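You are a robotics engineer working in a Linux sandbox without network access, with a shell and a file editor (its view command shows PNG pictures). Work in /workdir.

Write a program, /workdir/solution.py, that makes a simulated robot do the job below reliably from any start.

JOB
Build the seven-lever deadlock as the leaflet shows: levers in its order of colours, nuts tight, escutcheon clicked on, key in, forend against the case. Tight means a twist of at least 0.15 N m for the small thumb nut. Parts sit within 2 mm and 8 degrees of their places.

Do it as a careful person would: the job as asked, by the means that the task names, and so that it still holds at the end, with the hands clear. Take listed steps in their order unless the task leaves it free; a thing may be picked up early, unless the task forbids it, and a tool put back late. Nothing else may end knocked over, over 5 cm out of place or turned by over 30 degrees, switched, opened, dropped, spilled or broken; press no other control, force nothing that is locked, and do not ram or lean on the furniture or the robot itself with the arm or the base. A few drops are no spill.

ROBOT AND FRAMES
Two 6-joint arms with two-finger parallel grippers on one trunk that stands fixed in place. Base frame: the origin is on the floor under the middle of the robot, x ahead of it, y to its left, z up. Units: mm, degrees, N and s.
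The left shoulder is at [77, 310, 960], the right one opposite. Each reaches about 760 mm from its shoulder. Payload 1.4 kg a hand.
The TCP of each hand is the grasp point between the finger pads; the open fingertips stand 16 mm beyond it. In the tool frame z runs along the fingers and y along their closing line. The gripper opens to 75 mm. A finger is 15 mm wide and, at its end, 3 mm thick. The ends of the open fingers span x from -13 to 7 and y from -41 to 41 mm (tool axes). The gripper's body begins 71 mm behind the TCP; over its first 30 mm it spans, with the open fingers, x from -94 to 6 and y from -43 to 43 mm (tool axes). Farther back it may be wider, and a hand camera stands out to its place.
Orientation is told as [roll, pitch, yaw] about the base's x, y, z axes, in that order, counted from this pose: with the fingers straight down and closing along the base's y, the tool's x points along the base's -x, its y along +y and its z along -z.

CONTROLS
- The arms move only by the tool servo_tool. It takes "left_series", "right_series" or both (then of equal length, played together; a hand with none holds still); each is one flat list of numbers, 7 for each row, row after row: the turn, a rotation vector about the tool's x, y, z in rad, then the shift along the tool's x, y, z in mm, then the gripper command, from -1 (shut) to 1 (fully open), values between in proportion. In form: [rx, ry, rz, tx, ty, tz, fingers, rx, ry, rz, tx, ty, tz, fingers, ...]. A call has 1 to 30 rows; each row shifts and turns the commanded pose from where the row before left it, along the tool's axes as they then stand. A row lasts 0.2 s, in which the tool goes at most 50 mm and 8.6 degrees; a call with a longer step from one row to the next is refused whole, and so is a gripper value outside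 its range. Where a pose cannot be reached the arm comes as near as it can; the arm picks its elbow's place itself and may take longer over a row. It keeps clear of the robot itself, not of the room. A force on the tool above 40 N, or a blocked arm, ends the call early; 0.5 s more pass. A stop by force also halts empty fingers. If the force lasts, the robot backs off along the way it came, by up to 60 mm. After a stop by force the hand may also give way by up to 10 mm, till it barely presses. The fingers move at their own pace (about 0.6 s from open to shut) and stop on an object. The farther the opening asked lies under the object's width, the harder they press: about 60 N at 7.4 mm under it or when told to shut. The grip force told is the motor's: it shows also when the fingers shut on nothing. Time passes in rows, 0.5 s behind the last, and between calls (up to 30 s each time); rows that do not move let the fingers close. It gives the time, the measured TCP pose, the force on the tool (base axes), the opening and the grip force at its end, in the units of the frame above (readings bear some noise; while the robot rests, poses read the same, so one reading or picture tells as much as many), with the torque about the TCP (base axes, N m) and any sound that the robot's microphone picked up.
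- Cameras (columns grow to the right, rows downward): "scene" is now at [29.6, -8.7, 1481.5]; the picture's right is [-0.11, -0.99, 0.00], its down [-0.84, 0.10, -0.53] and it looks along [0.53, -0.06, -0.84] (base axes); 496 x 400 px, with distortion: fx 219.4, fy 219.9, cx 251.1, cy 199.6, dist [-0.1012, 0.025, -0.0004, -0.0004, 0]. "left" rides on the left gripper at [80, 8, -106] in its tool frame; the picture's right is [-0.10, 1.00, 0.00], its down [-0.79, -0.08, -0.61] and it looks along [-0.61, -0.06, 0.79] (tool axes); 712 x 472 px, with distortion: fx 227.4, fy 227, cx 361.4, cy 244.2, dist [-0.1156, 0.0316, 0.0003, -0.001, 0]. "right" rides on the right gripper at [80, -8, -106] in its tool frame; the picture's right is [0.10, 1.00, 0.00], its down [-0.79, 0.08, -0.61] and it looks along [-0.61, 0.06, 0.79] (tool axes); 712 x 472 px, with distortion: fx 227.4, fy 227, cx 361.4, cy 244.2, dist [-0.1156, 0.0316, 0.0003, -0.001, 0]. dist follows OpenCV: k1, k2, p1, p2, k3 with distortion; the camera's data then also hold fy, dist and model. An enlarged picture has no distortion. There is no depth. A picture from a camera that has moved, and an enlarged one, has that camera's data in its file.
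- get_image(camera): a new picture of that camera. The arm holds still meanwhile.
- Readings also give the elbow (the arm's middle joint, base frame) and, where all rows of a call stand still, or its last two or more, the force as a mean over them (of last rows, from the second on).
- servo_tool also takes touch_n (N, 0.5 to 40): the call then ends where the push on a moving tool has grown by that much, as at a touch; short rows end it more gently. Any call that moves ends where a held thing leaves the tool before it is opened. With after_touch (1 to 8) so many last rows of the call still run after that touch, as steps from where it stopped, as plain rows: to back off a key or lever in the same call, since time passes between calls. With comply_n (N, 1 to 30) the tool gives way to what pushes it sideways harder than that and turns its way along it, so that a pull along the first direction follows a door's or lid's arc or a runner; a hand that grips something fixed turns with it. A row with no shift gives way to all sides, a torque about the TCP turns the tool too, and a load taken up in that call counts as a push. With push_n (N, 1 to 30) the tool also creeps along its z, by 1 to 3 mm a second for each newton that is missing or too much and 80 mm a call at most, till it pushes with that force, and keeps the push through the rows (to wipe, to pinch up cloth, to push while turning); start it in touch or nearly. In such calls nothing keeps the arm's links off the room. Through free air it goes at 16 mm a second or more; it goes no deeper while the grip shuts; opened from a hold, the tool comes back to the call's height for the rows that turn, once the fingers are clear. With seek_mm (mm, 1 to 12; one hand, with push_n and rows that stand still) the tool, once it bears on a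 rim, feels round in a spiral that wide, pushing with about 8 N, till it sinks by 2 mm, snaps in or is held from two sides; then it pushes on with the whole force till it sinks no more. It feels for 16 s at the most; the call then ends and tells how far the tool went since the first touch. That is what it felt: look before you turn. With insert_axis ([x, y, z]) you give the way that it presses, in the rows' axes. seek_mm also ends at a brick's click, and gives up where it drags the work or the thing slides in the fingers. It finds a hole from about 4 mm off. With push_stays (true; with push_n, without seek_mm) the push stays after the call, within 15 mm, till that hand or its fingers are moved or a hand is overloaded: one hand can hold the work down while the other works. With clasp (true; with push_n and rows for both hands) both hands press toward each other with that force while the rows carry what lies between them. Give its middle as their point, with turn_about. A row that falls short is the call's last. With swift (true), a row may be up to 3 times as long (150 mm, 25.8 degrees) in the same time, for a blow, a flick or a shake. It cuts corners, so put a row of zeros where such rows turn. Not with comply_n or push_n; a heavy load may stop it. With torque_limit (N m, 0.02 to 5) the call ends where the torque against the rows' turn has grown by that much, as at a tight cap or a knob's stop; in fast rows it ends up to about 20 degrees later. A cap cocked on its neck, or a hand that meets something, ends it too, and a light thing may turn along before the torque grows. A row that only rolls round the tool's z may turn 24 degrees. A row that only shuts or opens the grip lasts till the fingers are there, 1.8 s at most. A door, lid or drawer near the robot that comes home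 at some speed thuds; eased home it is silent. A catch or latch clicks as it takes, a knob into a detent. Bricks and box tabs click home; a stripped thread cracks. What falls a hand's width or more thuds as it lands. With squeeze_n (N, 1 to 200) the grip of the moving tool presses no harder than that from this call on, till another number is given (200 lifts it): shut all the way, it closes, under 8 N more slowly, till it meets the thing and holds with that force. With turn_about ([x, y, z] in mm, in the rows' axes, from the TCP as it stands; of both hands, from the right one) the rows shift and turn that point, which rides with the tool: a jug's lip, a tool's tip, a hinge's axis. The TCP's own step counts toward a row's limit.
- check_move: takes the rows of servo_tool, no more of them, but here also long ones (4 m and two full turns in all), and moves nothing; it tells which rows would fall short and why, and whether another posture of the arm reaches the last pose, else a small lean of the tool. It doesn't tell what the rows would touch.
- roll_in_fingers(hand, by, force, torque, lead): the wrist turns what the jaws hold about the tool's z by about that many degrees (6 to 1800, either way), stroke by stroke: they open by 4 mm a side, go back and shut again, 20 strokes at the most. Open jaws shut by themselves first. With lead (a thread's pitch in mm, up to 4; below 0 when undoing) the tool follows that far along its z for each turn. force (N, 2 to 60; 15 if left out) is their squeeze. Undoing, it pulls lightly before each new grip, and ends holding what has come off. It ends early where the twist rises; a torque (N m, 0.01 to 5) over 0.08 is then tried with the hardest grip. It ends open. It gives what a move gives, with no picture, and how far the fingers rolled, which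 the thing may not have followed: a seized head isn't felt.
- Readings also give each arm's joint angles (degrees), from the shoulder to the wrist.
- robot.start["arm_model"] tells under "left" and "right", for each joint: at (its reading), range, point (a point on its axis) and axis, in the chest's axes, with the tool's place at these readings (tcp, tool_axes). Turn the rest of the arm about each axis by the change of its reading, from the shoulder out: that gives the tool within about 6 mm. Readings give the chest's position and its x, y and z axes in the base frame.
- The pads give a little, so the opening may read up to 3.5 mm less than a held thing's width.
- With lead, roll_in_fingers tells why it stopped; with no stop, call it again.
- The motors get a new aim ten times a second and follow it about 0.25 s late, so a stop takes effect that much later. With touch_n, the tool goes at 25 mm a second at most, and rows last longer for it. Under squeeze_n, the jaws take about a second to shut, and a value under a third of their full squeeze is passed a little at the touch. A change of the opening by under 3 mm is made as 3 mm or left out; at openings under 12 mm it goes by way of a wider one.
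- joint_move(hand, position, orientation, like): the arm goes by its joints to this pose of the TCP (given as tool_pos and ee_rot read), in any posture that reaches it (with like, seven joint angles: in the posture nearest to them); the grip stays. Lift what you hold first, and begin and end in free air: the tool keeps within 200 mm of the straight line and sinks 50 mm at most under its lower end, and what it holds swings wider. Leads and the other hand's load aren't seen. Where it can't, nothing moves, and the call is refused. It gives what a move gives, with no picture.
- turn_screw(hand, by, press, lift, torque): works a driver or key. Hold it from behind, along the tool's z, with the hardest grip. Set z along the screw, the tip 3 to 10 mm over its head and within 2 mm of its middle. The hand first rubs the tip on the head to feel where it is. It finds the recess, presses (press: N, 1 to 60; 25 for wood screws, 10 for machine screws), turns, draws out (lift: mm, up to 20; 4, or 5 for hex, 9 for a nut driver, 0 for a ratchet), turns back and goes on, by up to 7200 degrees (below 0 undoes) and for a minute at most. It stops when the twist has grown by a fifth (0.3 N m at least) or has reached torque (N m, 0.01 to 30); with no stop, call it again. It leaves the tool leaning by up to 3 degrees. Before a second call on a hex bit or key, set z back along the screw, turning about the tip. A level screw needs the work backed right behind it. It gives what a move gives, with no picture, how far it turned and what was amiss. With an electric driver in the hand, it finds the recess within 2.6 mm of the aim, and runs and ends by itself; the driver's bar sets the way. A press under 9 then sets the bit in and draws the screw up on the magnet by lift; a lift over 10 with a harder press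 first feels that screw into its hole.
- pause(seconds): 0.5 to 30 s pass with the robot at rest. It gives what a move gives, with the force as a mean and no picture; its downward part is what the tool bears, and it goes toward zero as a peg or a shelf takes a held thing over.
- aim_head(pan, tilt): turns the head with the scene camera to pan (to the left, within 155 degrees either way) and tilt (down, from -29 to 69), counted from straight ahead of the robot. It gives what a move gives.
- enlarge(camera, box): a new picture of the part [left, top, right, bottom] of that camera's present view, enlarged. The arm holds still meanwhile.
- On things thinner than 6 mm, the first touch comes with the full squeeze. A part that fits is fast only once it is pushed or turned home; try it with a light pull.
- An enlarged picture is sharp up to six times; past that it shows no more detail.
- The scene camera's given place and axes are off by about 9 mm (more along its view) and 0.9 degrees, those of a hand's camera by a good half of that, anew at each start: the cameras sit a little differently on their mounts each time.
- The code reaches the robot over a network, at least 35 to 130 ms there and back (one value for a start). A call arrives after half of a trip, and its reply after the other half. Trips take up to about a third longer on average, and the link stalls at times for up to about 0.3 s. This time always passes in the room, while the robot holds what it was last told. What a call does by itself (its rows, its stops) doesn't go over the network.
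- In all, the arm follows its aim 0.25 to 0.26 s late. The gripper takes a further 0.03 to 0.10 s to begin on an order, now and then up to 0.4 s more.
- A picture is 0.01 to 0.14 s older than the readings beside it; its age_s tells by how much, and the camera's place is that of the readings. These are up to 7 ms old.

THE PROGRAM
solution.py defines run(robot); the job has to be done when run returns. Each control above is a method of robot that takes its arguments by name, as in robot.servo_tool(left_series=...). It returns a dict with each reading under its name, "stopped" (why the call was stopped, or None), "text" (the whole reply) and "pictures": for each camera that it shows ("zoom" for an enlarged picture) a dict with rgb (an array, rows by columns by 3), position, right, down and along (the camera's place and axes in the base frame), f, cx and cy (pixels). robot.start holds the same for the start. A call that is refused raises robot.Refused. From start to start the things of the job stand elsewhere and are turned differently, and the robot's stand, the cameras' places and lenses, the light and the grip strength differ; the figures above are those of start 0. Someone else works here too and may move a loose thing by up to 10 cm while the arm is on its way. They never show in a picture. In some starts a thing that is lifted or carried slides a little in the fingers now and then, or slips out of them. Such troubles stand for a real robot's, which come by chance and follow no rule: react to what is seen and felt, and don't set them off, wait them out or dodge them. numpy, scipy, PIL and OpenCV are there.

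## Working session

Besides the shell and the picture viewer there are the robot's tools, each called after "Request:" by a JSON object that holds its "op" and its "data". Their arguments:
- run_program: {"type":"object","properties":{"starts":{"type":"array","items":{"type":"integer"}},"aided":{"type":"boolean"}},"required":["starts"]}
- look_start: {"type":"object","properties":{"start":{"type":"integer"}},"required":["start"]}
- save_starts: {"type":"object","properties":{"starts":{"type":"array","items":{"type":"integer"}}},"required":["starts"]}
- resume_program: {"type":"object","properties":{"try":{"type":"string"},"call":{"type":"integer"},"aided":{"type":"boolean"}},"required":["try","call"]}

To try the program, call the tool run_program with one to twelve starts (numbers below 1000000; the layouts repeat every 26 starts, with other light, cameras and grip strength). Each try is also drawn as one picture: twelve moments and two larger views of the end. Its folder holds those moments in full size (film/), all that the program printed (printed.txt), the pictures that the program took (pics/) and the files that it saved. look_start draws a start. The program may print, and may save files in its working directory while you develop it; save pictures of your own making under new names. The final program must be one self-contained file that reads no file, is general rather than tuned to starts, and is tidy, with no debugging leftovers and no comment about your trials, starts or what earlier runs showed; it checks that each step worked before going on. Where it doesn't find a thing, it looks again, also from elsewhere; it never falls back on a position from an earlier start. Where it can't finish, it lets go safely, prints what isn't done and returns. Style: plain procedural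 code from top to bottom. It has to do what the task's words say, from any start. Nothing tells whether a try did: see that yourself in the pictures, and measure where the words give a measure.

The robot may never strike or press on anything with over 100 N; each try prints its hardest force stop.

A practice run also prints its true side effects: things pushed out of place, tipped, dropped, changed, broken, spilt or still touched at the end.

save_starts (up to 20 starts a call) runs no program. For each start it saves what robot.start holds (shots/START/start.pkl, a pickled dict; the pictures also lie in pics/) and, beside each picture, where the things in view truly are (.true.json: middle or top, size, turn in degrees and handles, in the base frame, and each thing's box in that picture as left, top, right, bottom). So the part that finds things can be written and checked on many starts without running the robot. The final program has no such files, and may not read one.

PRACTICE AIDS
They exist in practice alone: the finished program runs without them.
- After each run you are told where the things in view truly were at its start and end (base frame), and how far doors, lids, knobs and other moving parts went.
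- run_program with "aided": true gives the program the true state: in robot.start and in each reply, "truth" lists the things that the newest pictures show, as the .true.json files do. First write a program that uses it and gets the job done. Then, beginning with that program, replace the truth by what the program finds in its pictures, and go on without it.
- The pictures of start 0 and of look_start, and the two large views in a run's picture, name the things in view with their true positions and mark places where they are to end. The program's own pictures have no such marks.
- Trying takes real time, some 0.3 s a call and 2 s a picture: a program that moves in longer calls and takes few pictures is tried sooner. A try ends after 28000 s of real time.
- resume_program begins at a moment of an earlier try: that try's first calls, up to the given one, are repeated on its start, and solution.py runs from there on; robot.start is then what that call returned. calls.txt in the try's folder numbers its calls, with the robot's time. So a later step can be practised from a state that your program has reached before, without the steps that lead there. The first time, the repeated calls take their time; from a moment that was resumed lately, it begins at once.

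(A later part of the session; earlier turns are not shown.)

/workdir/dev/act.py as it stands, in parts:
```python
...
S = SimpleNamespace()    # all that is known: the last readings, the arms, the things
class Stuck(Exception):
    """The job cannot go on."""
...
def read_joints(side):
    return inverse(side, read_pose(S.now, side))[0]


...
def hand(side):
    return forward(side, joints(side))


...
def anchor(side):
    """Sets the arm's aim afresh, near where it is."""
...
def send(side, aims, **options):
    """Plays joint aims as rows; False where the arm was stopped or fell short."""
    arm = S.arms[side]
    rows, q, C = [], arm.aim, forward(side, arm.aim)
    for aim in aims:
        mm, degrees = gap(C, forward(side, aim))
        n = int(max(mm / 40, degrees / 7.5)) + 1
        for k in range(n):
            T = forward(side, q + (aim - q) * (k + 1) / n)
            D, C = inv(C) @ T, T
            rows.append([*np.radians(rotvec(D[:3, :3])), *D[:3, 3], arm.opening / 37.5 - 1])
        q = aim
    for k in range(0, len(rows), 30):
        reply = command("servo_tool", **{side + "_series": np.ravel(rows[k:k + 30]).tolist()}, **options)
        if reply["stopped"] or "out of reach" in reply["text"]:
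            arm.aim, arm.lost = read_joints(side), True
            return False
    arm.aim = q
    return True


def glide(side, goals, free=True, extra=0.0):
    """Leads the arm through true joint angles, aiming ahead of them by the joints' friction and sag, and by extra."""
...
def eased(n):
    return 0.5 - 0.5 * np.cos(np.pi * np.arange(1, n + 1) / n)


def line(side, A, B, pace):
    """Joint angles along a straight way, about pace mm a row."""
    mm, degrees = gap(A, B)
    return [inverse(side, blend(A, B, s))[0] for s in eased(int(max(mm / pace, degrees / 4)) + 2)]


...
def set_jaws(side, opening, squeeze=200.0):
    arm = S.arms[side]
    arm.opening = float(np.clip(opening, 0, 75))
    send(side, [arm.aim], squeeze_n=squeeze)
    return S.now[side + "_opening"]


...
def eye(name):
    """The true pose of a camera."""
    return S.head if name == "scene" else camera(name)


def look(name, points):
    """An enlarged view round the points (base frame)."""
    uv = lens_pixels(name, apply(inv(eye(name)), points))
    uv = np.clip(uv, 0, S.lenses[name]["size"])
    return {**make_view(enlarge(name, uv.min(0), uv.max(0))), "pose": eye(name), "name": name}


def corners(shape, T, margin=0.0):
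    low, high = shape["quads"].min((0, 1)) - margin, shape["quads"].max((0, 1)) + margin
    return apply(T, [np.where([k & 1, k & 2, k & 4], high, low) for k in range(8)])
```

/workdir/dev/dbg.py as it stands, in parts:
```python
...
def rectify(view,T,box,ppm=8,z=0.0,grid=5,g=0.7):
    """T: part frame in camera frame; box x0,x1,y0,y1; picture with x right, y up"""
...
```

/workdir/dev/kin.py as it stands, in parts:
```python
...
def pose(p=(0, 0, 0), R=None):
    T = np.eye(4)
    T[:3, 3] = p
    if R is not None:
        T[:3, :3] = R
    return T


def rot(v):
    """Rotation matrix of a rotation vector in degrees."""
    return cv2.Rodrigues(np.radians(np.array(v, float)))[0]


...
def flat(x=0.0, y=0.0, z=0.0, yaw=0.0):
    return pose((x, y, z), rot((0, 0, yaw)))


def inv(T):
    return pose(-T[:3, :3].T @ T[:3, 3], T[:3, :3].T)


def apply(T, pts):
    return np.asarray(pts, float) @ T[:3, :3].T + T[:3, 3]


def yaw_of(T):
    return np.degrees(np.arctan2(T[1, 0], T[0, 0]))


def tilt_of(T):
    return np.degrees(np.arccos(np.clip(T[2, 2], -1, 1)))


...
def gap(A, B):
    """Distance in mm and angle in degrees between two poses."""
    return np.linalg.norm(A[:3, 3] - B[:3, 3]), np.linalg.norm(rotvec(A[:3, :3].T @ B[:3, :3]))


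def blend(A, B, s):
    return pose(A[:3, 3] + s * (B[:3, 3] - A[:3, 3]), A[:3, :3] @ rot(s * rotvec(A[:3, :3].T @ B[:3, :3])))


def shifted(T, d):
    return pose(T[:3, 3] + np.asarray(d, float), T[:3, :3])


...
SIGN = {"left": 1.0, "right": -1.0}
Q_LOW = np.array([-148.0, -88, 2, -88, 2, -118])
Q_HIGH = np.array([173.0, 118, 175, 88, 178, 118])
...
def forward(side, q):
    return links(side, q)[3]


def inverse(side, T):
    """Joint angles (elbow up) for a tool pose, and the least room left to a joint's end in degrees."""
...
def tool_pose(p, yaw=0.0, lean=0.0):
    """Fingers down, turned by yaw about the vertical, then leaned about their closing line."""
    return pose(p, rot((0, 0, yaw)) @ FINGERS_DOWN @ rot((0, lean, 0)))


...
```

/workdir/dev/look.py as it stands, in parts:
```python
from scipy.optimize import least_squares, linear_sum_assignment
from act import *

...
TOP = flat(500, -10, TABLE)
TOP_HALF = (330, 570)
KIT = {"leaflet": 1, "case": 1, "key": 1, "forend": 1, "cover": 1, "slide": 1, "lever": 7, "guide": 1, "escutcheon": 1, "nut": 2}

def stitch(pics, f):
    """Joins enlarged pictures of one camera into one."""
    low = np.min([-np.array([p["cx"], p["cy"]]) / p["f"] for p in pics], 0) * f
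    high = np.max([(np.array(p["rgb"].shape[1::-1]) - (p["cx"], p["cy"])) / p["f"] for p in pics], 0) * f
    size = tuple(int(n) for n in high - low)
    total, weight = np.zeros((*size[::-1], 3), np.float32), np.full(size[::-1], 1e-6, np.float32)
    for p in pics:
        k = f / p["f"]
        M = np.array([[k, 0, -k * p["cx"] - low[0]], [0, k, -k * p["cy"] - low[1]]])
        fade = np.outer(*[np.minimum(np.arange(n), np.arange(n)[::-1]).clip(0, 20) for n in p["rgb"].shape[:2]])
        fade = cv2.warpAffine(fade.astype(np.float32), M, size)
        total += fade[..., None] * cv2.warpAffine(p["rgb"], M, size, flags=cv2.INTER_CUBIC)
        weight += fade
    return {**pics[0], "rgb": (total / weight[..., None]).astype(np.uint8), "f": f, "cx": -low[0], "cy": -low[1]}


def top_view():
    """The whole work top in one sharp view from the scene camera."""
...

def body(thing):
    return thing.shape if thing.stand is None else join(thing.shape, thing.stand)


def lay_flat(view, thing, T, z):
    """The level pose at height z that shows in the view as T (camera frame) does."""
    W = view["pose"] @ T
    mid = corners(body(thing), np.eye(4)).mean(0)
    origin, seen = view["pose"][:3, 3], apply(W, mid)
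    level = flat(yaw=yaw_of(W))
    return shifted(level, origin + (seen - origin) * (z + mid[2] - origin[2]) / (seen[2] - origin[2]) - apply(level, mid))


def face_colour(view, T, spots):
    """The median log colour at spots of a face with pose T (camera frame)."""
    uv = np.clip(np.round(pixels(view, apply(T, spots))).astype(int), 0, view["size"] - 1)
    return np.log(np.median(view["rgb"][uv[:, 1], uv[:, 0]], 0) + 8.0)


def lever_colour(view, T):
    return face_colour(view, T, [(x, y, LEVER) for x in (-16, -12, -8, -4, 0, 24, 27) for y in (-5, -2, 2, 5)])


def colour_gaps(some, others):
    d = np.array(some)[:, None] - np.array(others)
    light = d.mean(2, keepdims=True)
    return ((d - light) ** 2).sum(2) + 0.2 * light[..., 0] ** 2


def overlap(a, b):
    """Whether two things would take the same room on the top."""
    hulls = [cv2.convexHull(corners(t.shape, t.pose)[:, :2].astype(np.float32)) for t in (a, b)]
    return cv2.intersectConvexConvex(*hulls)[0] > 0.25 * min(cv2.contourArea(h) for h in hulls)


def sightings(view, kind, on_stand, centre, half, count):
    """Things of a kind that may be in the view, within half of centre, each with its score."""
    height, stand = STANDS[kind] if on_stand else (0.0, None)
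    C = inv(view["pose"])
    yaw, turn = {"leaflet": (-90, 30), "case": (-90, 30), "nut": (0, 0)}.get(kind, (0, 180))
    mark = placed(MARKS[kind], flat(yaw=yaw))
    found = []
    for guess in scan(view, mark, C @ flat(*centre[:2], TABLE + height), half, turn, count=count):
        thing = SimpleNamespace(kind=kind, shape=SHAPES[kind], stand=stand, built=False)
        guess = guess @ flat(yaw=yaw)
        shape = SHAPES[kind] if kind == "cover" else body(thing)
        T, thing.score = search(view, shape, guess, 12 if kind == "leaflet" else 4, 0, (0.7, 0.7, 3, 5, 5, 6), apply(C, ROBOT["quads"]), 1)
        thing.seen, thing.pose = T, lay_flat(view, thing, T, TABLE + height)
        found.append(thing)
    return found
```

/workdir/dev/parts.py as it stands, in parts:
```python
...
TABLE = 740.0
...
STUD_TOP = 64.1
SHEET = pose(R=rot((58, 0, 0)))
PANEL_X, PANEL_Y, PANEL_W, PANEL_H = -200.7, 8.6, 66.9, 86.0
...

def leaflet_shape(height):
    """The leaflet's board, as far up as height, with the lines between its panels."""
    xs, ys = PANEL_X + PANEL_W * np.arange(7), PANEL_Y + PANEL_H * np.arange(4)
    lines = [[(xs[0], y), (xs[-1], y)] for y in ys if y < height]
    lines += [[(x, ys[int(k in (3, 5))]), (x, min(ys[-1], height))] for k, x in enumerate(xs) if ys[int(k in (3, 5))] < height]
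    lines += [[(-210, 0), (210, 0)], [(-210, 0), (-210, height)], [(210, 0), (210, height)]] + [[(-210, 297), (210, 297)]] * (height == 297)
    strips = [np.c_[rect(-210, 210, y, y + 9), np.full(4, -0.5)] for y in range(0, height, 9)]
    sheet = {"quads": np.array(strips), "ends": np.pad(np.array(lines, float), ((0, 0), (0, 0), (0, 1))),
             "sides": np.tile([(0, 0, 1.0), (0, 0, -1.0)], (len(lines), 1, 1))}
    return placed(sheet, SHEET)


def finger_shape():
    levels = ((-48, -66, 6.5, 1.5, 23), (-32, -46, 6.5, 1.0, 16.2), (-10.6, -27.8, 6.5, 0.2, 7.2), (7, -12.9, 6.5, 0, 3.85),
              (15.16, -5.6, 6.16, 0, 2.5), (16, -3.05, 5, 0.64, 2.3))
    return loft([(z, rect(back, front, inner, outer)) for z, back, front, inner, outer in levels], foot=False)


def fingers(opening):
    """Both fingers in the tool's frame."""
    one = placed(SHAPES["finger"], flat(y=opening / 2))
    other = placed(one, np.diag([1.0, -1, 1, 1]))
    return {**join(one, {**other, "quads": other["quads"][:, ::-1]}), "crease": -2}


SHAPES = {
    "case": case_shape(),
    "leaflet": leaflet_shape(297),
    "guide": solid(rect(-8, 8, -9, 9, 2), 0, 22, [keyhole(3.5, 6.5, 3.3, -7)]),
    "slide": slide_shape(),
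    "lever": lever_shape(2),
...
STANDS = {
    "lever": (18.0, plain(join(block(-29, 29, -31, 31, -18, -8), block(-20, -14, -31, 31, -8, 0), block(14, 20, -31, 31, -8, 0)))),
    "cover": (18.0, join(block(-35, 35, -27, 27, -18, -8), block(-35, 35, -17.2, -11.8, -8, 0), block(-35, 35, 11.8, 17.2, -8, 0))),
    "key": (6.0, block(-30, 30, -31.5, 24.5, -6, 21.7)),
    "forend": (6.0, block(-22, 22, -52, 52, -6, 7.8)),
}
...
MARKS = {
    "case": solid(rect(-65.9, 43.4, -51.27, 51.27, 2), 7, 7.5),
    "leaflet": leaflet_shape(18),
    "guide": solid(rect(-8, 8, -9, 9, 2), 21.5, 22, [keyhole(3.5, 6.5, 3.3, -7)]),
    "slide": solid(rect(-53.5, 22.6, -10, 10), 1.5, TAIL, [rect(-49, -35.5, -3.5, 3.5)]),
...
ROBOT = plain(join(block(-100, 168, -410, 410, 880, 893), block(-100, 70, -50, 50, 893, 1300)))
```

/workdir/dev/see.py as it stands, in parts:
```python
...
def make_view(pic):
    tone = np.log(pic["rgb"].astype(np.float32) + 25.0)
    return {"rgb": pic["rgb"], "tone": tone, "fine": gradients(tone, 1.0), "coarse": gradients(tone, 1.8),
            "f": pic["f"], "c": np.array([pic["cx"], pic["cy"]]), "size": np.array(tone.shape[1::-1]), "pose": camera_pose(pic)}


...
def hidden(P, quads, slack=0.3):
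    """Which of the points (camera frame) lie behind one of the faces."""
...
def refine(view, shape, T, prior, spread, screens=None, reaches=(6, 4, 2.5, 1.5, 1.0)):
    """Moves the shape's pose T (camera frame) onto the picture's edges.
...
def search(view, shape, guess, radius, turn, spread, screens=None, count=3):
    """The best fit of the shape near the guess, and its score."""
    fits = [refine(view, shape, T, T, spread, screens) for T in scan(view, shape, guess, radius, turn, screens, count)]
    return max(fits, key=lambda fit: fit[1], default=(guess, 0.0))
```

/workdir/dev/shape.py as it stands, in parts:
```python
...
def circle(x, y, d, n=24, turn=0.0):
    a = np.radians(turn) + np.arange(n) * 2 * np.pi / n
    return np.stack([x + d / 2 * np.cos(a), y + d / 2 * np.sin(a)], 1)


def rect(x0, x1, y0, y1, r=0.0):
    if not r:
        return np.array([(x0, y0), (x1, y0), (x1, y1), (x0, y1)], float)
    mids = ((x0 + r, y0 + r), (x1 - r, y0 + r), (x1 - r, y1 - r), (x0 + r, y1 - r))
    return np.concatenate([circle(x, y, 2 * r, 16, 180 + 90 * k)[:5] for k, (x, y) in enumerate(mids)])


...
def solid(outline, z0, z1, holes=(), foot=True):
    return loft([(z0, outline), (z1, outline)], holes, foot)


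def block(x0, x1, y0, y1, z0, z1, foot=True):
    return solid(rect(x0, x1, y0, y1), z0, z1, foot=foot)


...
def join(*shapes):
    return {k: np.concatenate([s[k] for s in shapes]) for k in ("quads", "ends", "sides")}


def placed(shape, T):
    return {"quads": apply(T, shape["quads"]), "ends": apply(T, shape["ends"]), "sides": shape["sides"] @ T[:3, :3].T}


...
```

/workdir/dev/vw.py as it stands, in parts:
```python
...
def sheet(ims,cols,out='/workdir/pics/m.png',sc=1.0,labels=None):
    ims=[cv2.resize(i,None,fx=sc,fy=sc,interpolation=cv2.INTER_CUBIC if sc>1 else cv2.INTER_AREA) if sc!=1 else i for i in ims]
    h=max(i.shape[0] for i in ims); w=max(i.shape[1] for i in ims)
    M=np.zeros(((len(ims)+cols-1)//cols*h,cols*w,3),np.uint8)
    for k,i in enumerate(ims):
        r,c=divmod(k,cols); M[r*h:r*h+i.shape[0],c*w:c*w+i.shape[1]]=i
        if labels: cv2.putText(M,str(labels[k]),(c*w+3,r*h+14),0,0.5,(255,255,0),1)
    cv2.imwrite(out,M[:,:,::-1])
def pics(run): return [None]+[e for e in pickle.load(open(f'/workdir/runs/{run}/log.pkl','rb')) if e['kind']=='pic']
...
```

```bash
cd /workdir/dev; python3 - <<'E'
s=open('act.py').read()
s=s.replace('''    for aim in aims:
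        mm,''','''    for aim in np.clip(aims, Q_LOW, Q_HIGH):
        mm,''')
s=s.replace('''    low, high = shape["quads"].min((0, 1)) - margin, shape["quads"].max((0, 1)) + margin
''','''    points = np.concatenate([shape["quads"].reshape(-1, 3), shape["ends"].reshape(-1, 3)])
    low, high = points.min(0) - margin, points.max(0) + margin
''')
open('act.py','w').write(s)
s=open('kin.py').read()
s=s.replace("Q_LOW = np.array([-148.0, -88, 2, -88, 2, -118])","Q_LOW = np.array([-148.0, -88, 22, -88, 2, -118])")
open('kin.py','w').write(s)
s=open('look.py').read()
s=s.replace("from act import *","from plan import *")
a=s.index("def body"); b=s.index("def lay_flat")
s=s[:a]+s[b:]
s=s.replace('''        shape = SHAPES[kind] if kind == "cover" else body(thing)
        T, thing.score = search(view, shape, guess,''','''        T, thing.score = search(view, looks(thing), guess,''').replace("corners(body(thing), np.eye(4))","corners(looks(thing), np.eye(4))")
s=s.replace("stand=stand, built=False)","stand=stand, built=False, sure=False)")
s+='''

def pick_out(view, found, count, known):
    """The best of the sightings that are neither hidden by known things nor in their place."""
    chosen = []
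    for thing in sorted(found, key=lambda t: -t.score):
        if len(chosen) == count or thing.score < 0.5:
            break
        middle = apply(thing.seen, corners(thing.shape, np.eye(4)).mean(0, keepdims=True))
        behind = thing.kind != "case" and hidden(middle, screens(view, known + chosen))[0]
        if not behind and not any(overlap(thing, other) for other in known + chosen if other.kind != "leaflet"):
            chosen.append(thing)
    return chosen


def screens(view, things, side=None):
    """The faces of the things, and of that hand's fingers, in the view's frame."""
    quads = [ROBOT["quads"]] + [apply(t.pose, looks(t)["quads"]) for t in things]
    if side:
        quads.append(apply(hand(side), fingers(S.now[side + "_opening"])["quads"]))
    return apply(inv(view["pose"]), np.concatenate(quads))


def survey():
    """Finds the leaflet, the case and all parts."""
    view = top_view()
    for kind, count in KIT.items():
        found = sightings(view, kind, kind in STANDS, TOP[:3, 3], TOP_HALF, 10 + 3 * count)
        S.things += pick_out(view, found, count, S.things)
    for lever in of_kind("lever"):
        lever.colour = lever_colour(view, lever.seen)
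    return view


def read_leaflet():
    """The colours that the leaflet shows for the seven levers, first to last."""
    leaflet = of_kind("leaflet")[0]
    view = look("scene", corners(leaflet.shape, leaflet.pose))
    T, score = search(view, leaflet.shape, inv(view["pose"]) @ leaflet.pose, 8, 2, (1.5, 1, 2, 8, 8, 6))
    icon = np.array([(55.0 + 0.9 * k, 77.6 - 0.42 * k, 0) for k in range(-3, 4)])
    return [face_colour(view, T @ SHEET, icon + (PANEL_X + PANEL_W * (k % 6), PANEL_Y + PANEL_H * (2 - k // 6), 0)) for k in range(2, 9)], view, T, score


def find_fingers(side):
    """Finds where the hand's camera sits, from its picture of the fingers."""
    arm = S.arms[side]
    poses = []
    for opening in (75, 45):
        shape = fingers(set_jaws(side, opening))
        view = look(side, apply(hand(side), [(x, y, z) for x in (-35, 15) for y in (-58, 58) for z in (-25, 25)]))
        fits = [search(view, shape, inv(arm.mount) @ flat(z=z), 9, 0, (0.4, 0.4, 0.4, 4, 4, 4)) for z in (-5, 0, 5)]
        poses.append(max(fits, key=lambda fit: fit[1]))
    if min(score for _, score in poses) < 0.4:
        return False
    arm.mount = inv(blend(poses[0][0], poses[1][0], 0.5))
    return True


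def viewpoints(side, point, maps, distance=100.0):
    """Joint angles at which the hand's camera has the point in view from well above."""
    found = []
    for yaw in range(-120, 121, 20):
        for lean in (0, -20, 15):
            T = tool_pose(point, yaw, lean) @ flat(-15, 0, -distance)
            q, room = inverse(side, T)
            if room > 8 and hand_room(maps, T, 75, "wide") > 35:
                found.append(q)
    return found


def adjust(sights, mounts, head):
    """Fits the joints' offsets, the cameras' poses and the landmarks' places to all sights of the landmarks."""
    marks = list({id(thing): thing for _, _, thing, _ in sights}.values())
    start = [t.pose for t in marks]

    def unpack(x):
        for k, (side, arm) in enumerate(S.arms.items()):
            arm.offset = arm.usual = x[9 * k:9 * k + 6]
            arm.mount = pose(R=rot(x[9 * k + 6:9 * k + 9])) @ mounts[side]
        S.head = head @ pose(x[21:24], rot(x[18:21]))
        for thing, T, (dx, dy, yaw) in zip(marks, start, x[24:].reshape(-1, 3)):
            thing.pose = T @ flat(dx, dy, 0, yaw)

    def errors(x):
        unpack(x)
        out = [x[:24] / np.r_[np.tile([0.7] + [1.5] * 5 + [0.4] * 3, 2), [0.6] * 3, 5, 5, 9]]
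        for name, q, thing, seen in sights:
            C = S.head if name == "scene" else forward(name, q + S.arms[name].offset) @ S.arms[name].mount
            a, b = (corners(looks(thing), T) for T in (seen, inv(C) @ thing.pose))
            miss = (a[:, :2] / a[:, 2:] - b[:, :2] / b[:, 2:]) * a[:, 2].mean() / 1.5
            out.append(miss.ravel() / (1 + (miss ** 2).mean() / 4) ** 0.25)
        return np.concatenate(out)

    fit = least_squares(errors, np.zeros(24 + 3 * len(marks)), diff_step=None, method="lm")
    return errors(fit.x)


def calibrate(view):
    """Looks at the case and some parts with each hand, to learn where the hands and the scene camera truly are."""
    case = of_kind("case")[0]
    mounts, head = {side: arm.mount for side, arm in S.arms.items()}, S.head
    sights = [("scene", None, case, case.seen)]
    for side in S.arms:
        maps, visited, tour = height_maps(), [], []
        options = viewpoints(side, apply(case.pose, (0, 0, 40)), maps)
        for _ in range(min(3, len(options))):
            spacing = [min([np.linalg.norm(q - v) for v in visited], default=-abs(q[5])) for q in options]
            visited.append(options[int(np.argmax(spacing))])
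            tour.append((case, visited[-1]))
        parts = [(t, viewpoints(side, t.pose[:3, 3], maps)) for t in of_kind("lever", "key", "slide") if t.pose[1, 3] * SIGN[side] > -100]
        parts = [(t, min(options, key=lambda q: abs(q[5]))) for t, options in parts if options]
        for _ in range(min(2, len(parts))):
            tour.append(max(parts, key=lambda part: min([gap(part[0].pose, t.pose)[0] for t, _ in tour], default=0)))
        for thing, q in tour:
            travel(side, forward(side, q), 30)
            known = sum(name == side for name, *_ in sights)
            radius = (45, 25, 20, 20, 20)[known]
            view = look(side, corners(looks(thing), thing.pose, (radius, radius, 0)))
            hide = screens(view, [], side)
            tilts = [(0, 0, 0)] + [(a, b, 0) for a in (-3, 3) for b in (-3, 3)] * (known == 0)
            fits = [search(view, looks(thing), inv(view["pose"]) @ thing.pose @ pose(R=rot(tilt)), radius, 7, (2, 2, 3, 8, 8, 8), hide) for tilt in tilts]
            seen, score = max(fits, key=lambda fit: fit[1])
            if score > 0.5:
                if thing is not case:
                    sights.append(("scene", None, thing, thing.seen))
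                sights.append((side, read_joints(side), thing, seen))
                adjust(sights, mounts, head)
        if sum(name == side for name, *_ in sights) < 2:
            raise Stuck(f"the {side} hand's camera does not find the case")
    for thing in S.things:
        thing.pose = lay_flat({"pose": S.head}, thing, thing.seen, thing.pose[2, 3]) if thing is not case else thing.pose
    return sights
'''
open('look.py','w').write(s)
E
cat > plan.py <<'E'
from act import *

# ---------------------------------------------------------------- room for the hands
CELL = 0.5
MAP_LOW, MAP_SIZE = np.array([0.0, -750.0]), np.array([2000, 3000])
PARK = {"left": tool_pose((250, 470, 980)), "right": tool_pose((250, -470, 980))}


def surface(quads, step):
    """Points spread over faces."""
    points = []
    for a, b, c, d in quads:
        n, m = (int(max(np.linalg.norm(p), np.linalg.norm(q)) / step) + 2 for p, q in ((b - a, c - d), (d - a, c - b)))
        u, v = (g.reshape(-1, 1) for g in np.meshgrid(np.linspace(0, 1, n), np.linspace(0, 1, m)))
        points.append((a + u * (b - a)) * (1 - v) + (d + u * (c - d)) * v)
    return np.unique(np.concatenate(points).round(1), axis=0)


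FINGER_POINTS = surface(SHAPES["finger"]["quads"], 2.0)
BODY_POINTS = surface(join(block(-94, 6, -43, 43, -101, -71), block(-94, 6, -50, 50, -250, -101), block(6, 105, -32, 32, -140, -88))["quads"], 12.0)


def of_kind(*kinds):
    return [thing for thing in S.things if thing.kind in kinds]


def looks(thing):
    """The thing with its stand as a camera sees it: the cover hides nothing."""
    shape = {**thing.shape, "quads": thing.shape["quads"][:0]} if thing.kind == "cover" else thing.shape
    return shape if thing.stand is None else join(shape, thing.stand)


def height_maps(without=None):
    """The heights of all that stands on the top, in tenths of a mm: as they are, and widened by 2.5 and 10 mm."""
    shapes = [ROBOT, *S.stands, *[placed(t.stand, t.pose) for t in S.things if t.stand is not None]]
    shapes += [placed(t.shape, t.pose) for t in S.things if t is not without and t is not S.held]
    quads = np.concatenate([shape["quads"] for shape in shapes])
    quads = quads[np.cross(quads[:, 2] - quads[:, 0], quads[:, 3] - quads[:, 1])[:, 2] > 1e-3]
    top = np.zeros(MAP_SIZE[::-1], np.uint16)
    for quad in quads[np.argsort(quads[..., 2].max(1))]:
        cv2.fillConvexPoly(top, np.int32((quad[:, :2] - MAP_LOW) / CELL * 8), max(10 * (quad[:, 2].max() - TABLE), 0), shift=3)
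    return {"tight": top, "near": cv2.dilate(top, np.ones((11, 11), np.uint8)), "wide": cv2.dilate(top, np.ones((41, 41), np.uint8))}


def headroom(top, points):
    """How far the points could be lowered before one of them meets something."""
    i = np.clip(np.round((points[:, :2] - MAP_LOW) / CELL).astype(int), 0, MAP_SIZE - 1)
    return (points[:, 2] - TABLE - top[i[:, 1], i[:, 0]] / 10).min()


def hand_room(maps, T, opening, margin):
    """How far the hand could be lowered from T before it meets something."""
    finger = FINGER_POINTS + (0, opening / 2, 0)
    both = apply(T, np.concatenate([finger, finger * (1, -1, 1)]))
    return min(headroom(maps[margin], both), headroom(maps["wide"], apply(T, BODY_POINTS)) - 5)


def travel(side, T, margin=12.0):
    """Takes the hand, and what it holds, to T by the lowest way that clears everything; the other arm makes room first."""
    arm = S.arms[side]
    if S.working not in (side, None):
        park()
    S.working, arm.offset = side, arm.usual
    maps, opening = height_maps(), max(arm.opening, S.now[side + "_opening"])
    load = np.zeros((1, 3)) if S.held is None else apply(S.in_hand, surface(S.held.shape["quads"], 8.0))
    for _ in range(3):
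        if arm.lost:
            arm.lost = False
            glide(side, line(side, hand(side), shifted(hand(side), (0, 0, 15)), 8))
            anchor(side)
        start = hand(side)
        for height in TABLE + np.arange(20, 320, 15):
            A, B = (shifted(P, (0, 0, max(height - P[2, 3], 0))) for P in (start, T))
            a, b = (np.clip(inverse(side, P)[0], Q_LOW + 4, Q_HIGH - 4) for P in (A, B))
            mm, degrees = gap(A, B)
            way = [a + s * (b - a) for s in eased(int(max(mm / 24, degrees / 4.5, abs(b - a).max() / 5)) + 2)]
            poses = [forward(side, a + s * (b - a)) for s in np.linspace(0, 1, 2 * len(way))]
            if all(min(hand_room(maps, P, opening, "wide"), headroom(maps["wide"], apply(P, load))) > margin for P in poses):
                break
        up, down = (line(side, P, Q, 14) if gap(P, Q)[0] > 1 else [] for P, Q in ((start, poses[0]), (poses[-1], T)))
        if glide(side, up + way + down):
            return
    raise Stuck(f"the {side} arm is stopped on its way")


def park():
    if S.working:
        travel(S.working, PARK[S.working], 25)
    S.working = None
E
cat > s3.py <<'E'
from look import *
from dbg import *
import pickle,time,sys
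import look as LK
ims=[]
for n in map(int,sys.argv[1:]):
    E=pics(f'005_start{n}'); v=make_view(stitch([e['pic'] for e in E[1:] if e['tag'] in('tile',)],1300.)); S.things=[]
    LK.top_view=lambda:v
    survey(); print(n,[(t.kind[:3],round(float(t.score),2)) for t in S.things])
    if not of_kind('leaflet'): continue
    lv=make_view(E[17]['pic']); LK.look=lambda *a:lv
    c,_,T,s=read_leaflet(); G=colour_gaps(c,[t.colour for t in of_kind('lever')]); i,j=linear_sum_assignment(G); print('   ',round(s,2),G[i,j],of_kind('leaflet')[0].pose[:3,3])
    im=rectify(lv,T@SHEET,(-210,210,150,275),3,grid=0,g=1)
    for k in range(2,9):
        for x,y in [(55.0 + 0.9 * a, 77.6 - 0.42 * a) for a in (-3,3)]:
            x+=PANEL_X+PANEL_W*(k%6); y+=PANEL_Y+PANEL_H*(2-k//6); im[int((275-y)*3),int((x+210)*3)]=(0,255,0)
    ims.append(im)
sheet(ims[:3],1)
E
python3 s3.py 0 2 3 4 5 6 7 8
```

```text
0 [('key', 0.85), ('for', 0.84), ('cov', 0.7), ('sli', 0.82), ('lev', 0.77), ('lev', 0.73), ('lev', 0.73), ('lev', 0.7), ('lev', 0.67), ('lev', 0.67), ('lev', 0.66), ('gui', 0.78), ('esc', 0.79), ('nut', 0.82), ('nut', 0.81)]
2 [('lea', 0.67), ('cas', 0.73), ('key', 0.81), ('for', 0.86), ('cov', 0.65), ('sli', 0.9), ('lev', 0.7), ('lev', 0.67), ('lev', 0.67), ('lev', 0.65), ('lev', 0.64), ('lev', 0.64), ('lev', 0.58), ('gui', 0.66), ('esc', 0.62), ('nut', 0.83)]Traceback (most recent call last):
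  File "/workdir/dev/s3.py", line 11, in <module>
    lv=make_view(E[17]['pic']); LK.look=lambda *a:lv
                 ~^^^^
IndexError: list index out of range
```

View /workdir/pics/m.png

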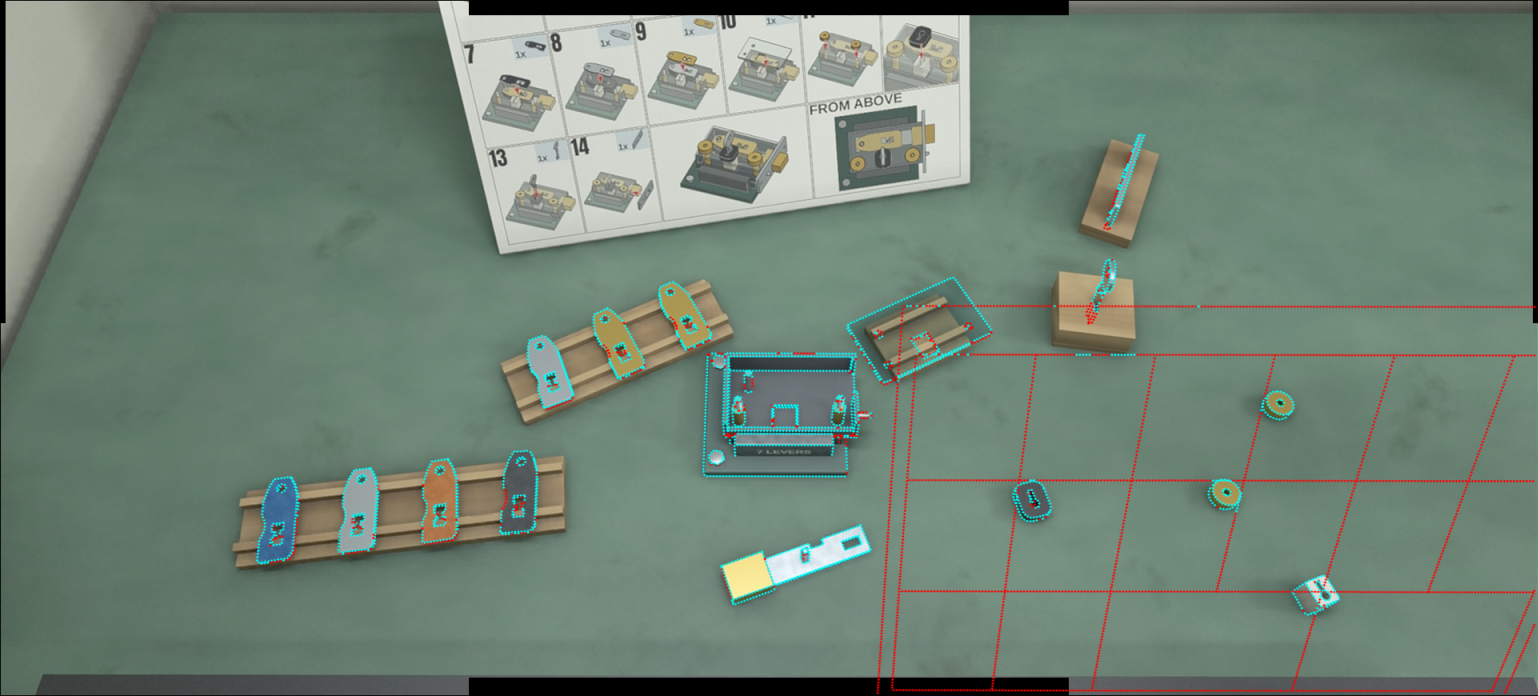

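```bash
cd /workdir/dev; python3 - <<'E'
s=open('look.py').read()
s=s.replace("np.full(size[::-1], 1e-6, np.float32)","np.zeros(size[::-1], np.float32)")
s=s.replace('''        fade = cv2.warpAffine(fade.astype(np.float32), M, size)
        total += fade[..., None] * cv2.warpAffine(p["rgb"], M, size, flags=cv2.INTER_CUBIC)
''','''        fade = cv2.warpAffine(fade.astype(np.float32), M, size) + 1e-4
        total += fade[..., None] * cv2.warpAffine(p["rgb"], M, size, flags=cv2.INTER_CUBIC, borderMode=cv2.BORDER_REPLICATE)
''')
s=s.replace("(total / weight[..., None]).astype(np.uint8)","(total / weight[..., None]).round().astype(np.uint8)")
open('look.py','w').write(s)
s=open('parts.py').read()
s=s.replace('''"case": solid(rect(-65.9, 43.4, -51.27, 51.27, 2), 7, 7.5),''','''"case": SHAPES["case"],''')
open('parts.py','w').write(s)
E
sed -i "s/make_view(E\[17\]\['pic'\])/make_view([e for e in E[1:] if e['tag']=='leaflet'][0]['pic'])/" s3.py; python3 s3.py 0 2 3 4 5 6 7 8
```

```text
0 [('cas', 0.72), ('key', 0.85), ('for', 0.84), ('cov', 0.7), ('sli', 0.82), ('lev', 0.77), ('lev', 0.73), ('lev', 0.73), ('lev', 0.7), ('lev', 0.66), ('lev', 0.65), ('lev', 0.61), ('gui', 0.78), ('esc', 0.79), ('nut', 0.82), ('nut', 0.81)]
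2 [('lea', 0.67), ('cas', 0.73), ('key', 0.81), ('for', 0.85), ('cov', 0.65), ('sli', 0.9), ('lev', 0.71), ('lev', 0.67), ('lev', 0.67), ('lev', 0.65), ('lev', 0.65), ('lev', 0.64), ('lev', 0.58), ('gui', 0.66), ('esc', 0.62), ('nut', 0.83)]
    0.75 [0.12 0.01 0.07 0.02 0.02 0.   0.21] [524.36 162.97 740.  ]
3 [('lea', 0.59), ('cas', 0.71), ('key', 0.56), ('for', 0.62), ('sli', 0.66), ('lev', 0.76), ('lev', 0.68), ('lev', 0.62), ('lev', 0.6), ('lev', 0.57), ('lev', 0.55), ('lev', 0.54), ('gui', 0.78), ('esc', 0.68), ('nut', 0.77), ('nut', 0.74)]
    0.42 [0.02 0.   0.52 0.47 0.08 0.56 0.46] [580.1   69.32 740.  ]
4 [('lea', 0.75), ('cas', 0.72), ('key', 0.78), ('for', 0.75), ('cov', 0.65), ('sli', 0.8), ('lev', 0.71), ('lev', 0.66), ('lev', 0.65), ('lev', 0.65), ('lev', 0.64), ('lev', 0.64), ('lev', 0.63), ('gui', 0.84), ('esc', 0.63), ('nut', 0.86), ('nut', 0.69)]
    0.75 [0.03 0.01 0.05 0.58 0.01 0.   0.16] [637.94 -78.02 740.  ]
5 [('lea', 0.65), ('cas', 0.72), ('key', 0.77), ('for', 0.72), ('sli', 0.7), ('lev', 0.73), ('lev', 0.65), ('lev', 0.61), ('lev', 0.61), ('lev', 0.6), ('lev', 0.59), ('lev', 0.58), ('gui', 0.68), ('esc', 0.68), ('nut', 0.84), ('nut', 0.7)]
    0.52 [0.4  0.05 0.71 0.04 0.02 0.59 0.09] [618.26 151.52 740.  ]
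6 [('cas', 0.76), ('key', 0.84), ('for', 0.8), ('cov', 0.66), ('sli', 0.86), ('lev', 0.74), ('lev', 0.7), ('lev', 0.69), ('lev', 0.69), ('lev', 0.66), ('lev', 0.63), ('lev', 0.61), ('gui', 0.78), ('esc', 0.77), ('nut', 0.88), ('nut', 0.87)]
7 [('lea', 0.73), ('cas', 0.74), ('key', 0.82), ('for', 0.85), ('cov', 0.65), ('sli', 0.82), ('lev', 0.76), ('lev', 0.7), ('lev', 0.69), ('lev', 0.68), ('lev', 0.66), ('lev', 0.65), ('lev', 0.61), ('gui', 0.74), ('esc', 0.78), ('nut', 0.87), ('nut', 0.86)]
    0.75 [0.1  0.   0.06 0.02 0.01 0.   0.16] [568.36  25.79 740.  ]
8 [('lea', 0.75), ('cas', 0.76), ('key', 0.87), ('for', 0.91), ('cov', 0.69), ('sli', 0.84), ('lev', 0.77), ('lev', 0.71), ('lev', 0.69), ('lev', 0.68), ('lev', 0.68), ('lev', 0.66), ('lev', 0.65), ('gui', 0.88), ('esc', 0.82), ('nut', 0.88), ('nut', 0.85)]
    0.71 [0.01 0.   0.03 0.1  0.18 0.   0.1 ] [674.87  71.77 740.  ]
```

View /workdir/pics/m.png

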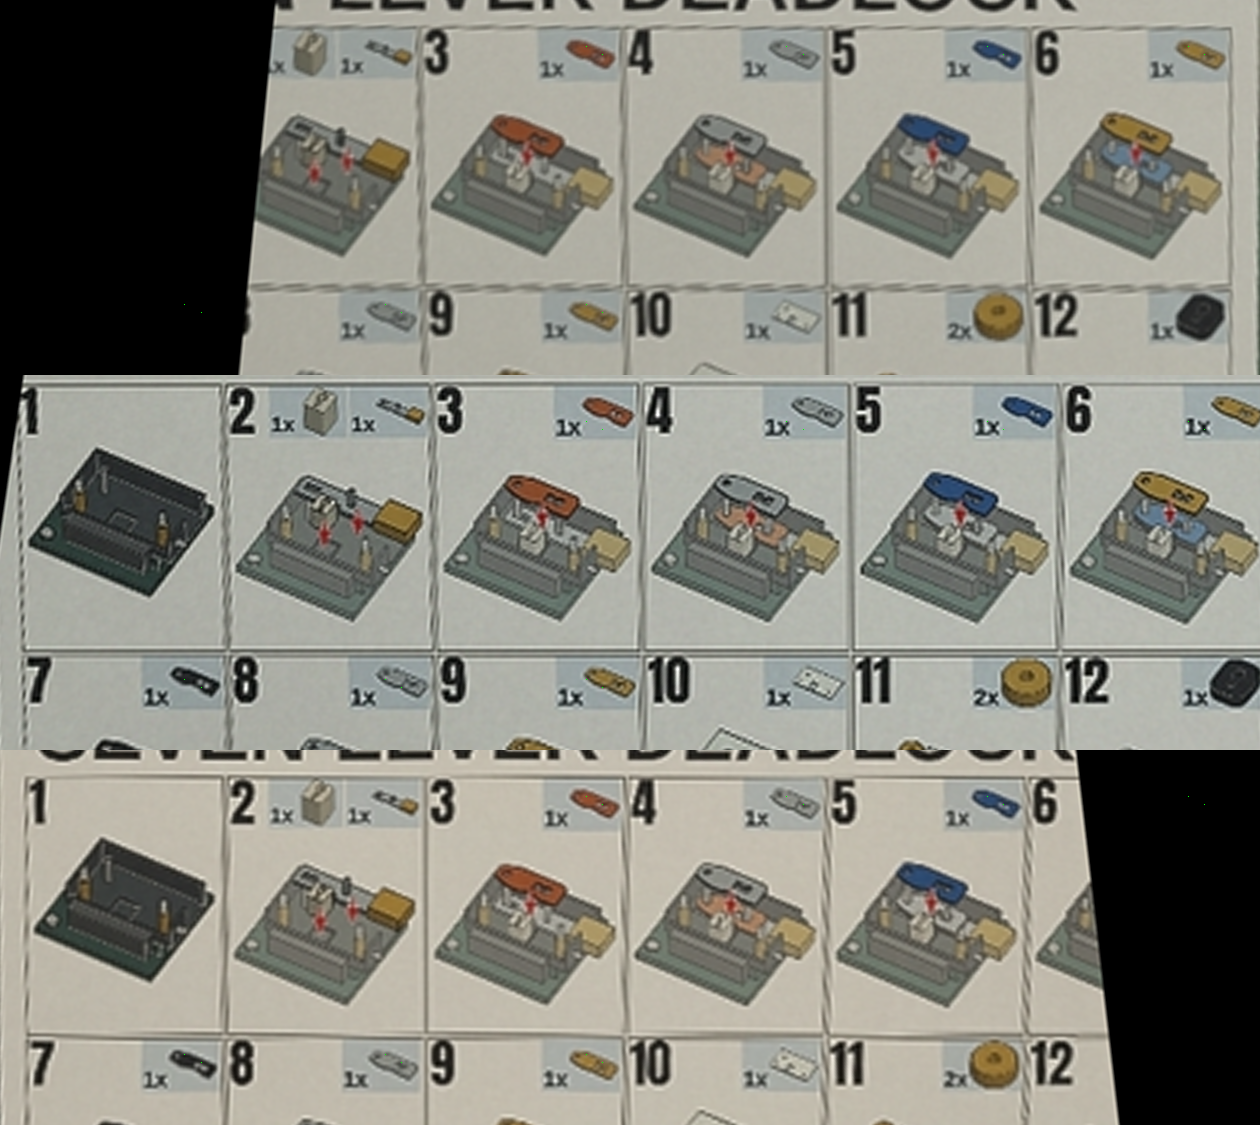

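```bash
cd /workdir/dev; python3 - <<'E'
s=open('parts.py').read()
a=s.index("def leaflet_shape"); b=s.index("def finger_shape")
s=s[:a]+'''def leaflet_shape():
    """The leaflet's sheet, in its own plane, with the lines between its panels."""
    xs, ys = PANEL_X + PANEL_W * np.arange(7), PANEL_Y + PANEL_H * np.arange(4)
    lines = [[(xs[0], y), (xs[-1], y)] for y in ys] + [[(x, ys[int(k in (3, 5))]), (x, ys[-1])] for k, x in enumerate(xs)]
    lines += list(zip(SHEET, np.roll(SHEET, -1, 0)))
    strips = [np.c_[rect(-210, 210, y, y + 9), np.full(4, -0.5)] for y in range(0, 297, 9)]
    return {"quads": np.array(strips), "ends": np.pad(np.array(lines), ((0, 0), (0, 0), (0, 1))),
            "sides": np.tile([(0, 0, 1.0), (0, 0, -1.0)], (len(lines), 1, 1))}


'''+s[b:]
s=s.replace("SHEET = pose(R=rot((58, 0, 0)))","SHEET = rect(-210, 210, 0, 297)").replace("leaflet_shape(297)","leaflet_shape()").replace('''    "leaflet": leaflet_shape(18),\n''','')
open('parts.py','w').write(s)
s=open('look.py').read()
s=s.replace('KIT = {"leaflet": 1, ','KIT = {').replace('{"leaflet": (-90, 30), "case"','{"case"').replace('12 if kind == "leaflet" else 4','4')
a=s.index("def read_leaflet"); b=s.index("def find_fingers")
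s=s[:a]+'''def find_sheet(view):
    """The pose (camera frame) and score of the bright four-cornered sheet that has the leaflet's panels."""
    grey = cv2.GaussianBlur(view["rgb"].min(2), (0, 0), 0.7)
    K = np.array([[view["f"], 0, view["c"][0]], [0, view["f"], view["c"][1]], [0, 0, 1]])
    fits = [(np.eye(4), 0.0)]
    for level in range(60, 250, 8):
        for contour in cv2.findContours(np.uint8(grey > level), cv2.RETR_EXTERNAL, cv2.CHAIN_APPROX_SIMPLE)[0]:
            hull = cv2.convexHull(contour, clockwise=True)
            quad = cv2.approxPolyDP(hull, 0.02 * cv2.arcLength(hull, True), True)[:, 0].astype(float)
            if len(quad) == 4 and cv2.contourArea(hull) > 0.04 * view["f"] ** 2:
                quad = np.roll(quad, -np.argmax(quad[:, 1] - quad[:, 0]), 0)
                _, turn, shift = cv2.solvePnP(np.c_[SHEET, np.zeros(4)], quad, K, None, flags=cv2.SOLVEPNP_SQPNP)
                T = pose(shift.ravel(), rot(np.degrees(turn.ravel())))
                fits.append(refine(view, SHAPES["leaflet"], T, T, (5, 5, 5, 20, 20, 30), reaches=(3, 2, 1.5, 1)))
    return max(fits, key=lambda fit: fit[1])


def read_leaflet():
    """Finds the leaflet, and gives the colours that it shows for the seven levers, first to last."""
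    region = [(x, y, z) for x in (450, 1050) for y in (-480, 480) for z in (TABLE, TABLE + 320)]
    for _ in range(2):
        view = look("scene", np.array(region))
        T, score = find_sheet(view)
        if score < 0.45:
            return None
        region = corners(SHAPES["leaflet"], view["pose"] @ T, 25)
    # The sheet stands on the top: that gives its size.
    origin, W = view["pose"][:3, 3], view["pose"] @ T
    scale = (TABLE - origin[2]) / (W[2, 3] - origin[2])
    shape = {**SHAPES["leaflet"], **{k: scale * SHAPES["leaflet"][k] for k in ("quads", "ends")}}
    seen = pose(scale * T[:3, 3], T[:3, :3])
    S.things.append(SimpleNamespace(kind="leaflet", shape=shape, stand=None, built=True, seen=seen, pose=view["pose"] @ seen))
    lever = np.array([(31 + k, 51.5 - 0.33 * k + d, 0) for k in range(-4, 3) for d in (-1, 0, 1)])
    return [face_colour(view, T, lever + (PANEL_X + PANEL_W * (k % 6), PANEL_Y + PANEL_H * (2 - k // 6), 0)) for k in range(2, 9)]


'''+s[b:]
open('look.py','w').write(s)
E
cat > s4.py <<'E'
from look import *
from dbg import *
import pickle,time,sys
import look as LK
ims=[]
for n in range(20):
    p=dict(pickle.load(open(f'../shots/{n}/start.pkl','rb'))['pictures']['scene'])
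    if n in (0,2,3,4,5,6,7,8): p=dict(pics(f'005_start{n}')[1]['pic'])
    K=np.array([[p['f'],0,p['cx']],[0,p['fy'],p['cy']],[0,0,1]]); K2=np.array([[2*p['f'],0,2*p['cx']],[0,2*p['f'],2*p['cy']],[0,0,1]])
    p['rgb']=cv2.remap(p['rgb'],*cv2.initUndistortRectifyMap(K,np.array(p['dist']),None,K2,(992,800),cv2.CV_32FC1),cv2.INTER_CUBIC); p['f']*=2;p['cx']*=2;p['cy']*=2
    v=make_view(p); S.things=[]; LK.look=lambda *a:v
    t=time.time(); T,s=find_sheet(v); c=read_leaflet()
    if c is None: print(n,'none',s); continue
    L=S.things[0]; print(n,round(s,2),'size',round(L.shape['ends'][...,0].max()*2),'tilt',round(tilt_of(L.pose)),'yaw',round(yaw_of(L.pose)),L.pose[:2,3].round(),[''.join(str(int(x)//26) for x in np.exp(k)-8) for k in c])
    im=rectify(v,T,(-210,210,90,275),1.8,grid=0,g=1)
    for k in range(2,9):
        for x,y in [(31+a,51.5-.33*a) for a in (-4,2)]:
            x+=PANEL_X+PANEL_W*(k%6); y+=PANEL_Y+PANEL_H*(2-k//6); cv2.circle(im,(int((x+210)*1.8),int((275-y)*1.8)),1,(0,255,0),-1)
    ims.append(im)
sheet(ims[2:6],2)
E
python3 s4.py
```

```text
0 0.48 size 426 tilt 58 yaw -92 [761.  62.] ['532', '655', '233', '553', '322', '554', '643']
1 none 0.21016767198265793
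2 0.48 size 430 tilt 59 yaw -96 [525. 167.] ['332', '444', '122', '432', '221', '333', '332']
3 0.61 size 443 tilt 59 yaw -91 [580.  69.] ['321', '343', '122', '332', '111', '444', '432']
4 0.54 size 421 tilt 58 yaw -86 [641. -79.] ['432', '554', '122', '542', '211', '544', '442']
5 0.57 size 438 tilt 59 yaw -88 [618. 152.] ['321', '333', '122', '432', '111', '443', '332']
6 0.55 size 433 tilt 58 yaw -90 [669.  83.] ['422', '444', '122', '442', '010', '343', '432']
7 0.49 size 424 tilt 58 yaw -78 [568.  28.] ['432', '555', '223', '543', '221', '444', '443']
8 0.57 size 428 tilt 58 yaw -78 [675.  73.] ['432', '443', '112', '432', '100', '443', '432']
9 0.47 size 433 tilt 58 yaw -89 [735. -99.] ['543', '666', '223', '543', '111', '666', '653']
10 none 0.4124962135856873
11 none 0.19215601625676734
12 none 0.23282975781031437
13 none 0.2697581425626473
14 none 0.23563677459773744
15 0.53 size 431 tilt 59 yaw -86 [673.  58.] ['421', '554', '122', '542', '110', '554', '542']
16 0.48 size 431 tilt 58 yaw -87 [679.  89.] ['432', '444', '223', '443', '222', '444', '443']
17 none 0.4233806489795587
18 0.55 size 443 tilt 59 yaw -89 [804. -87.] ['432', '555', '123', '543', '111', '554', '542']
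19 0.5 size 437 tilt 57 yaw -88 [733.  24.] ['533', '555', '223', '543', '222', '554', '543']
```

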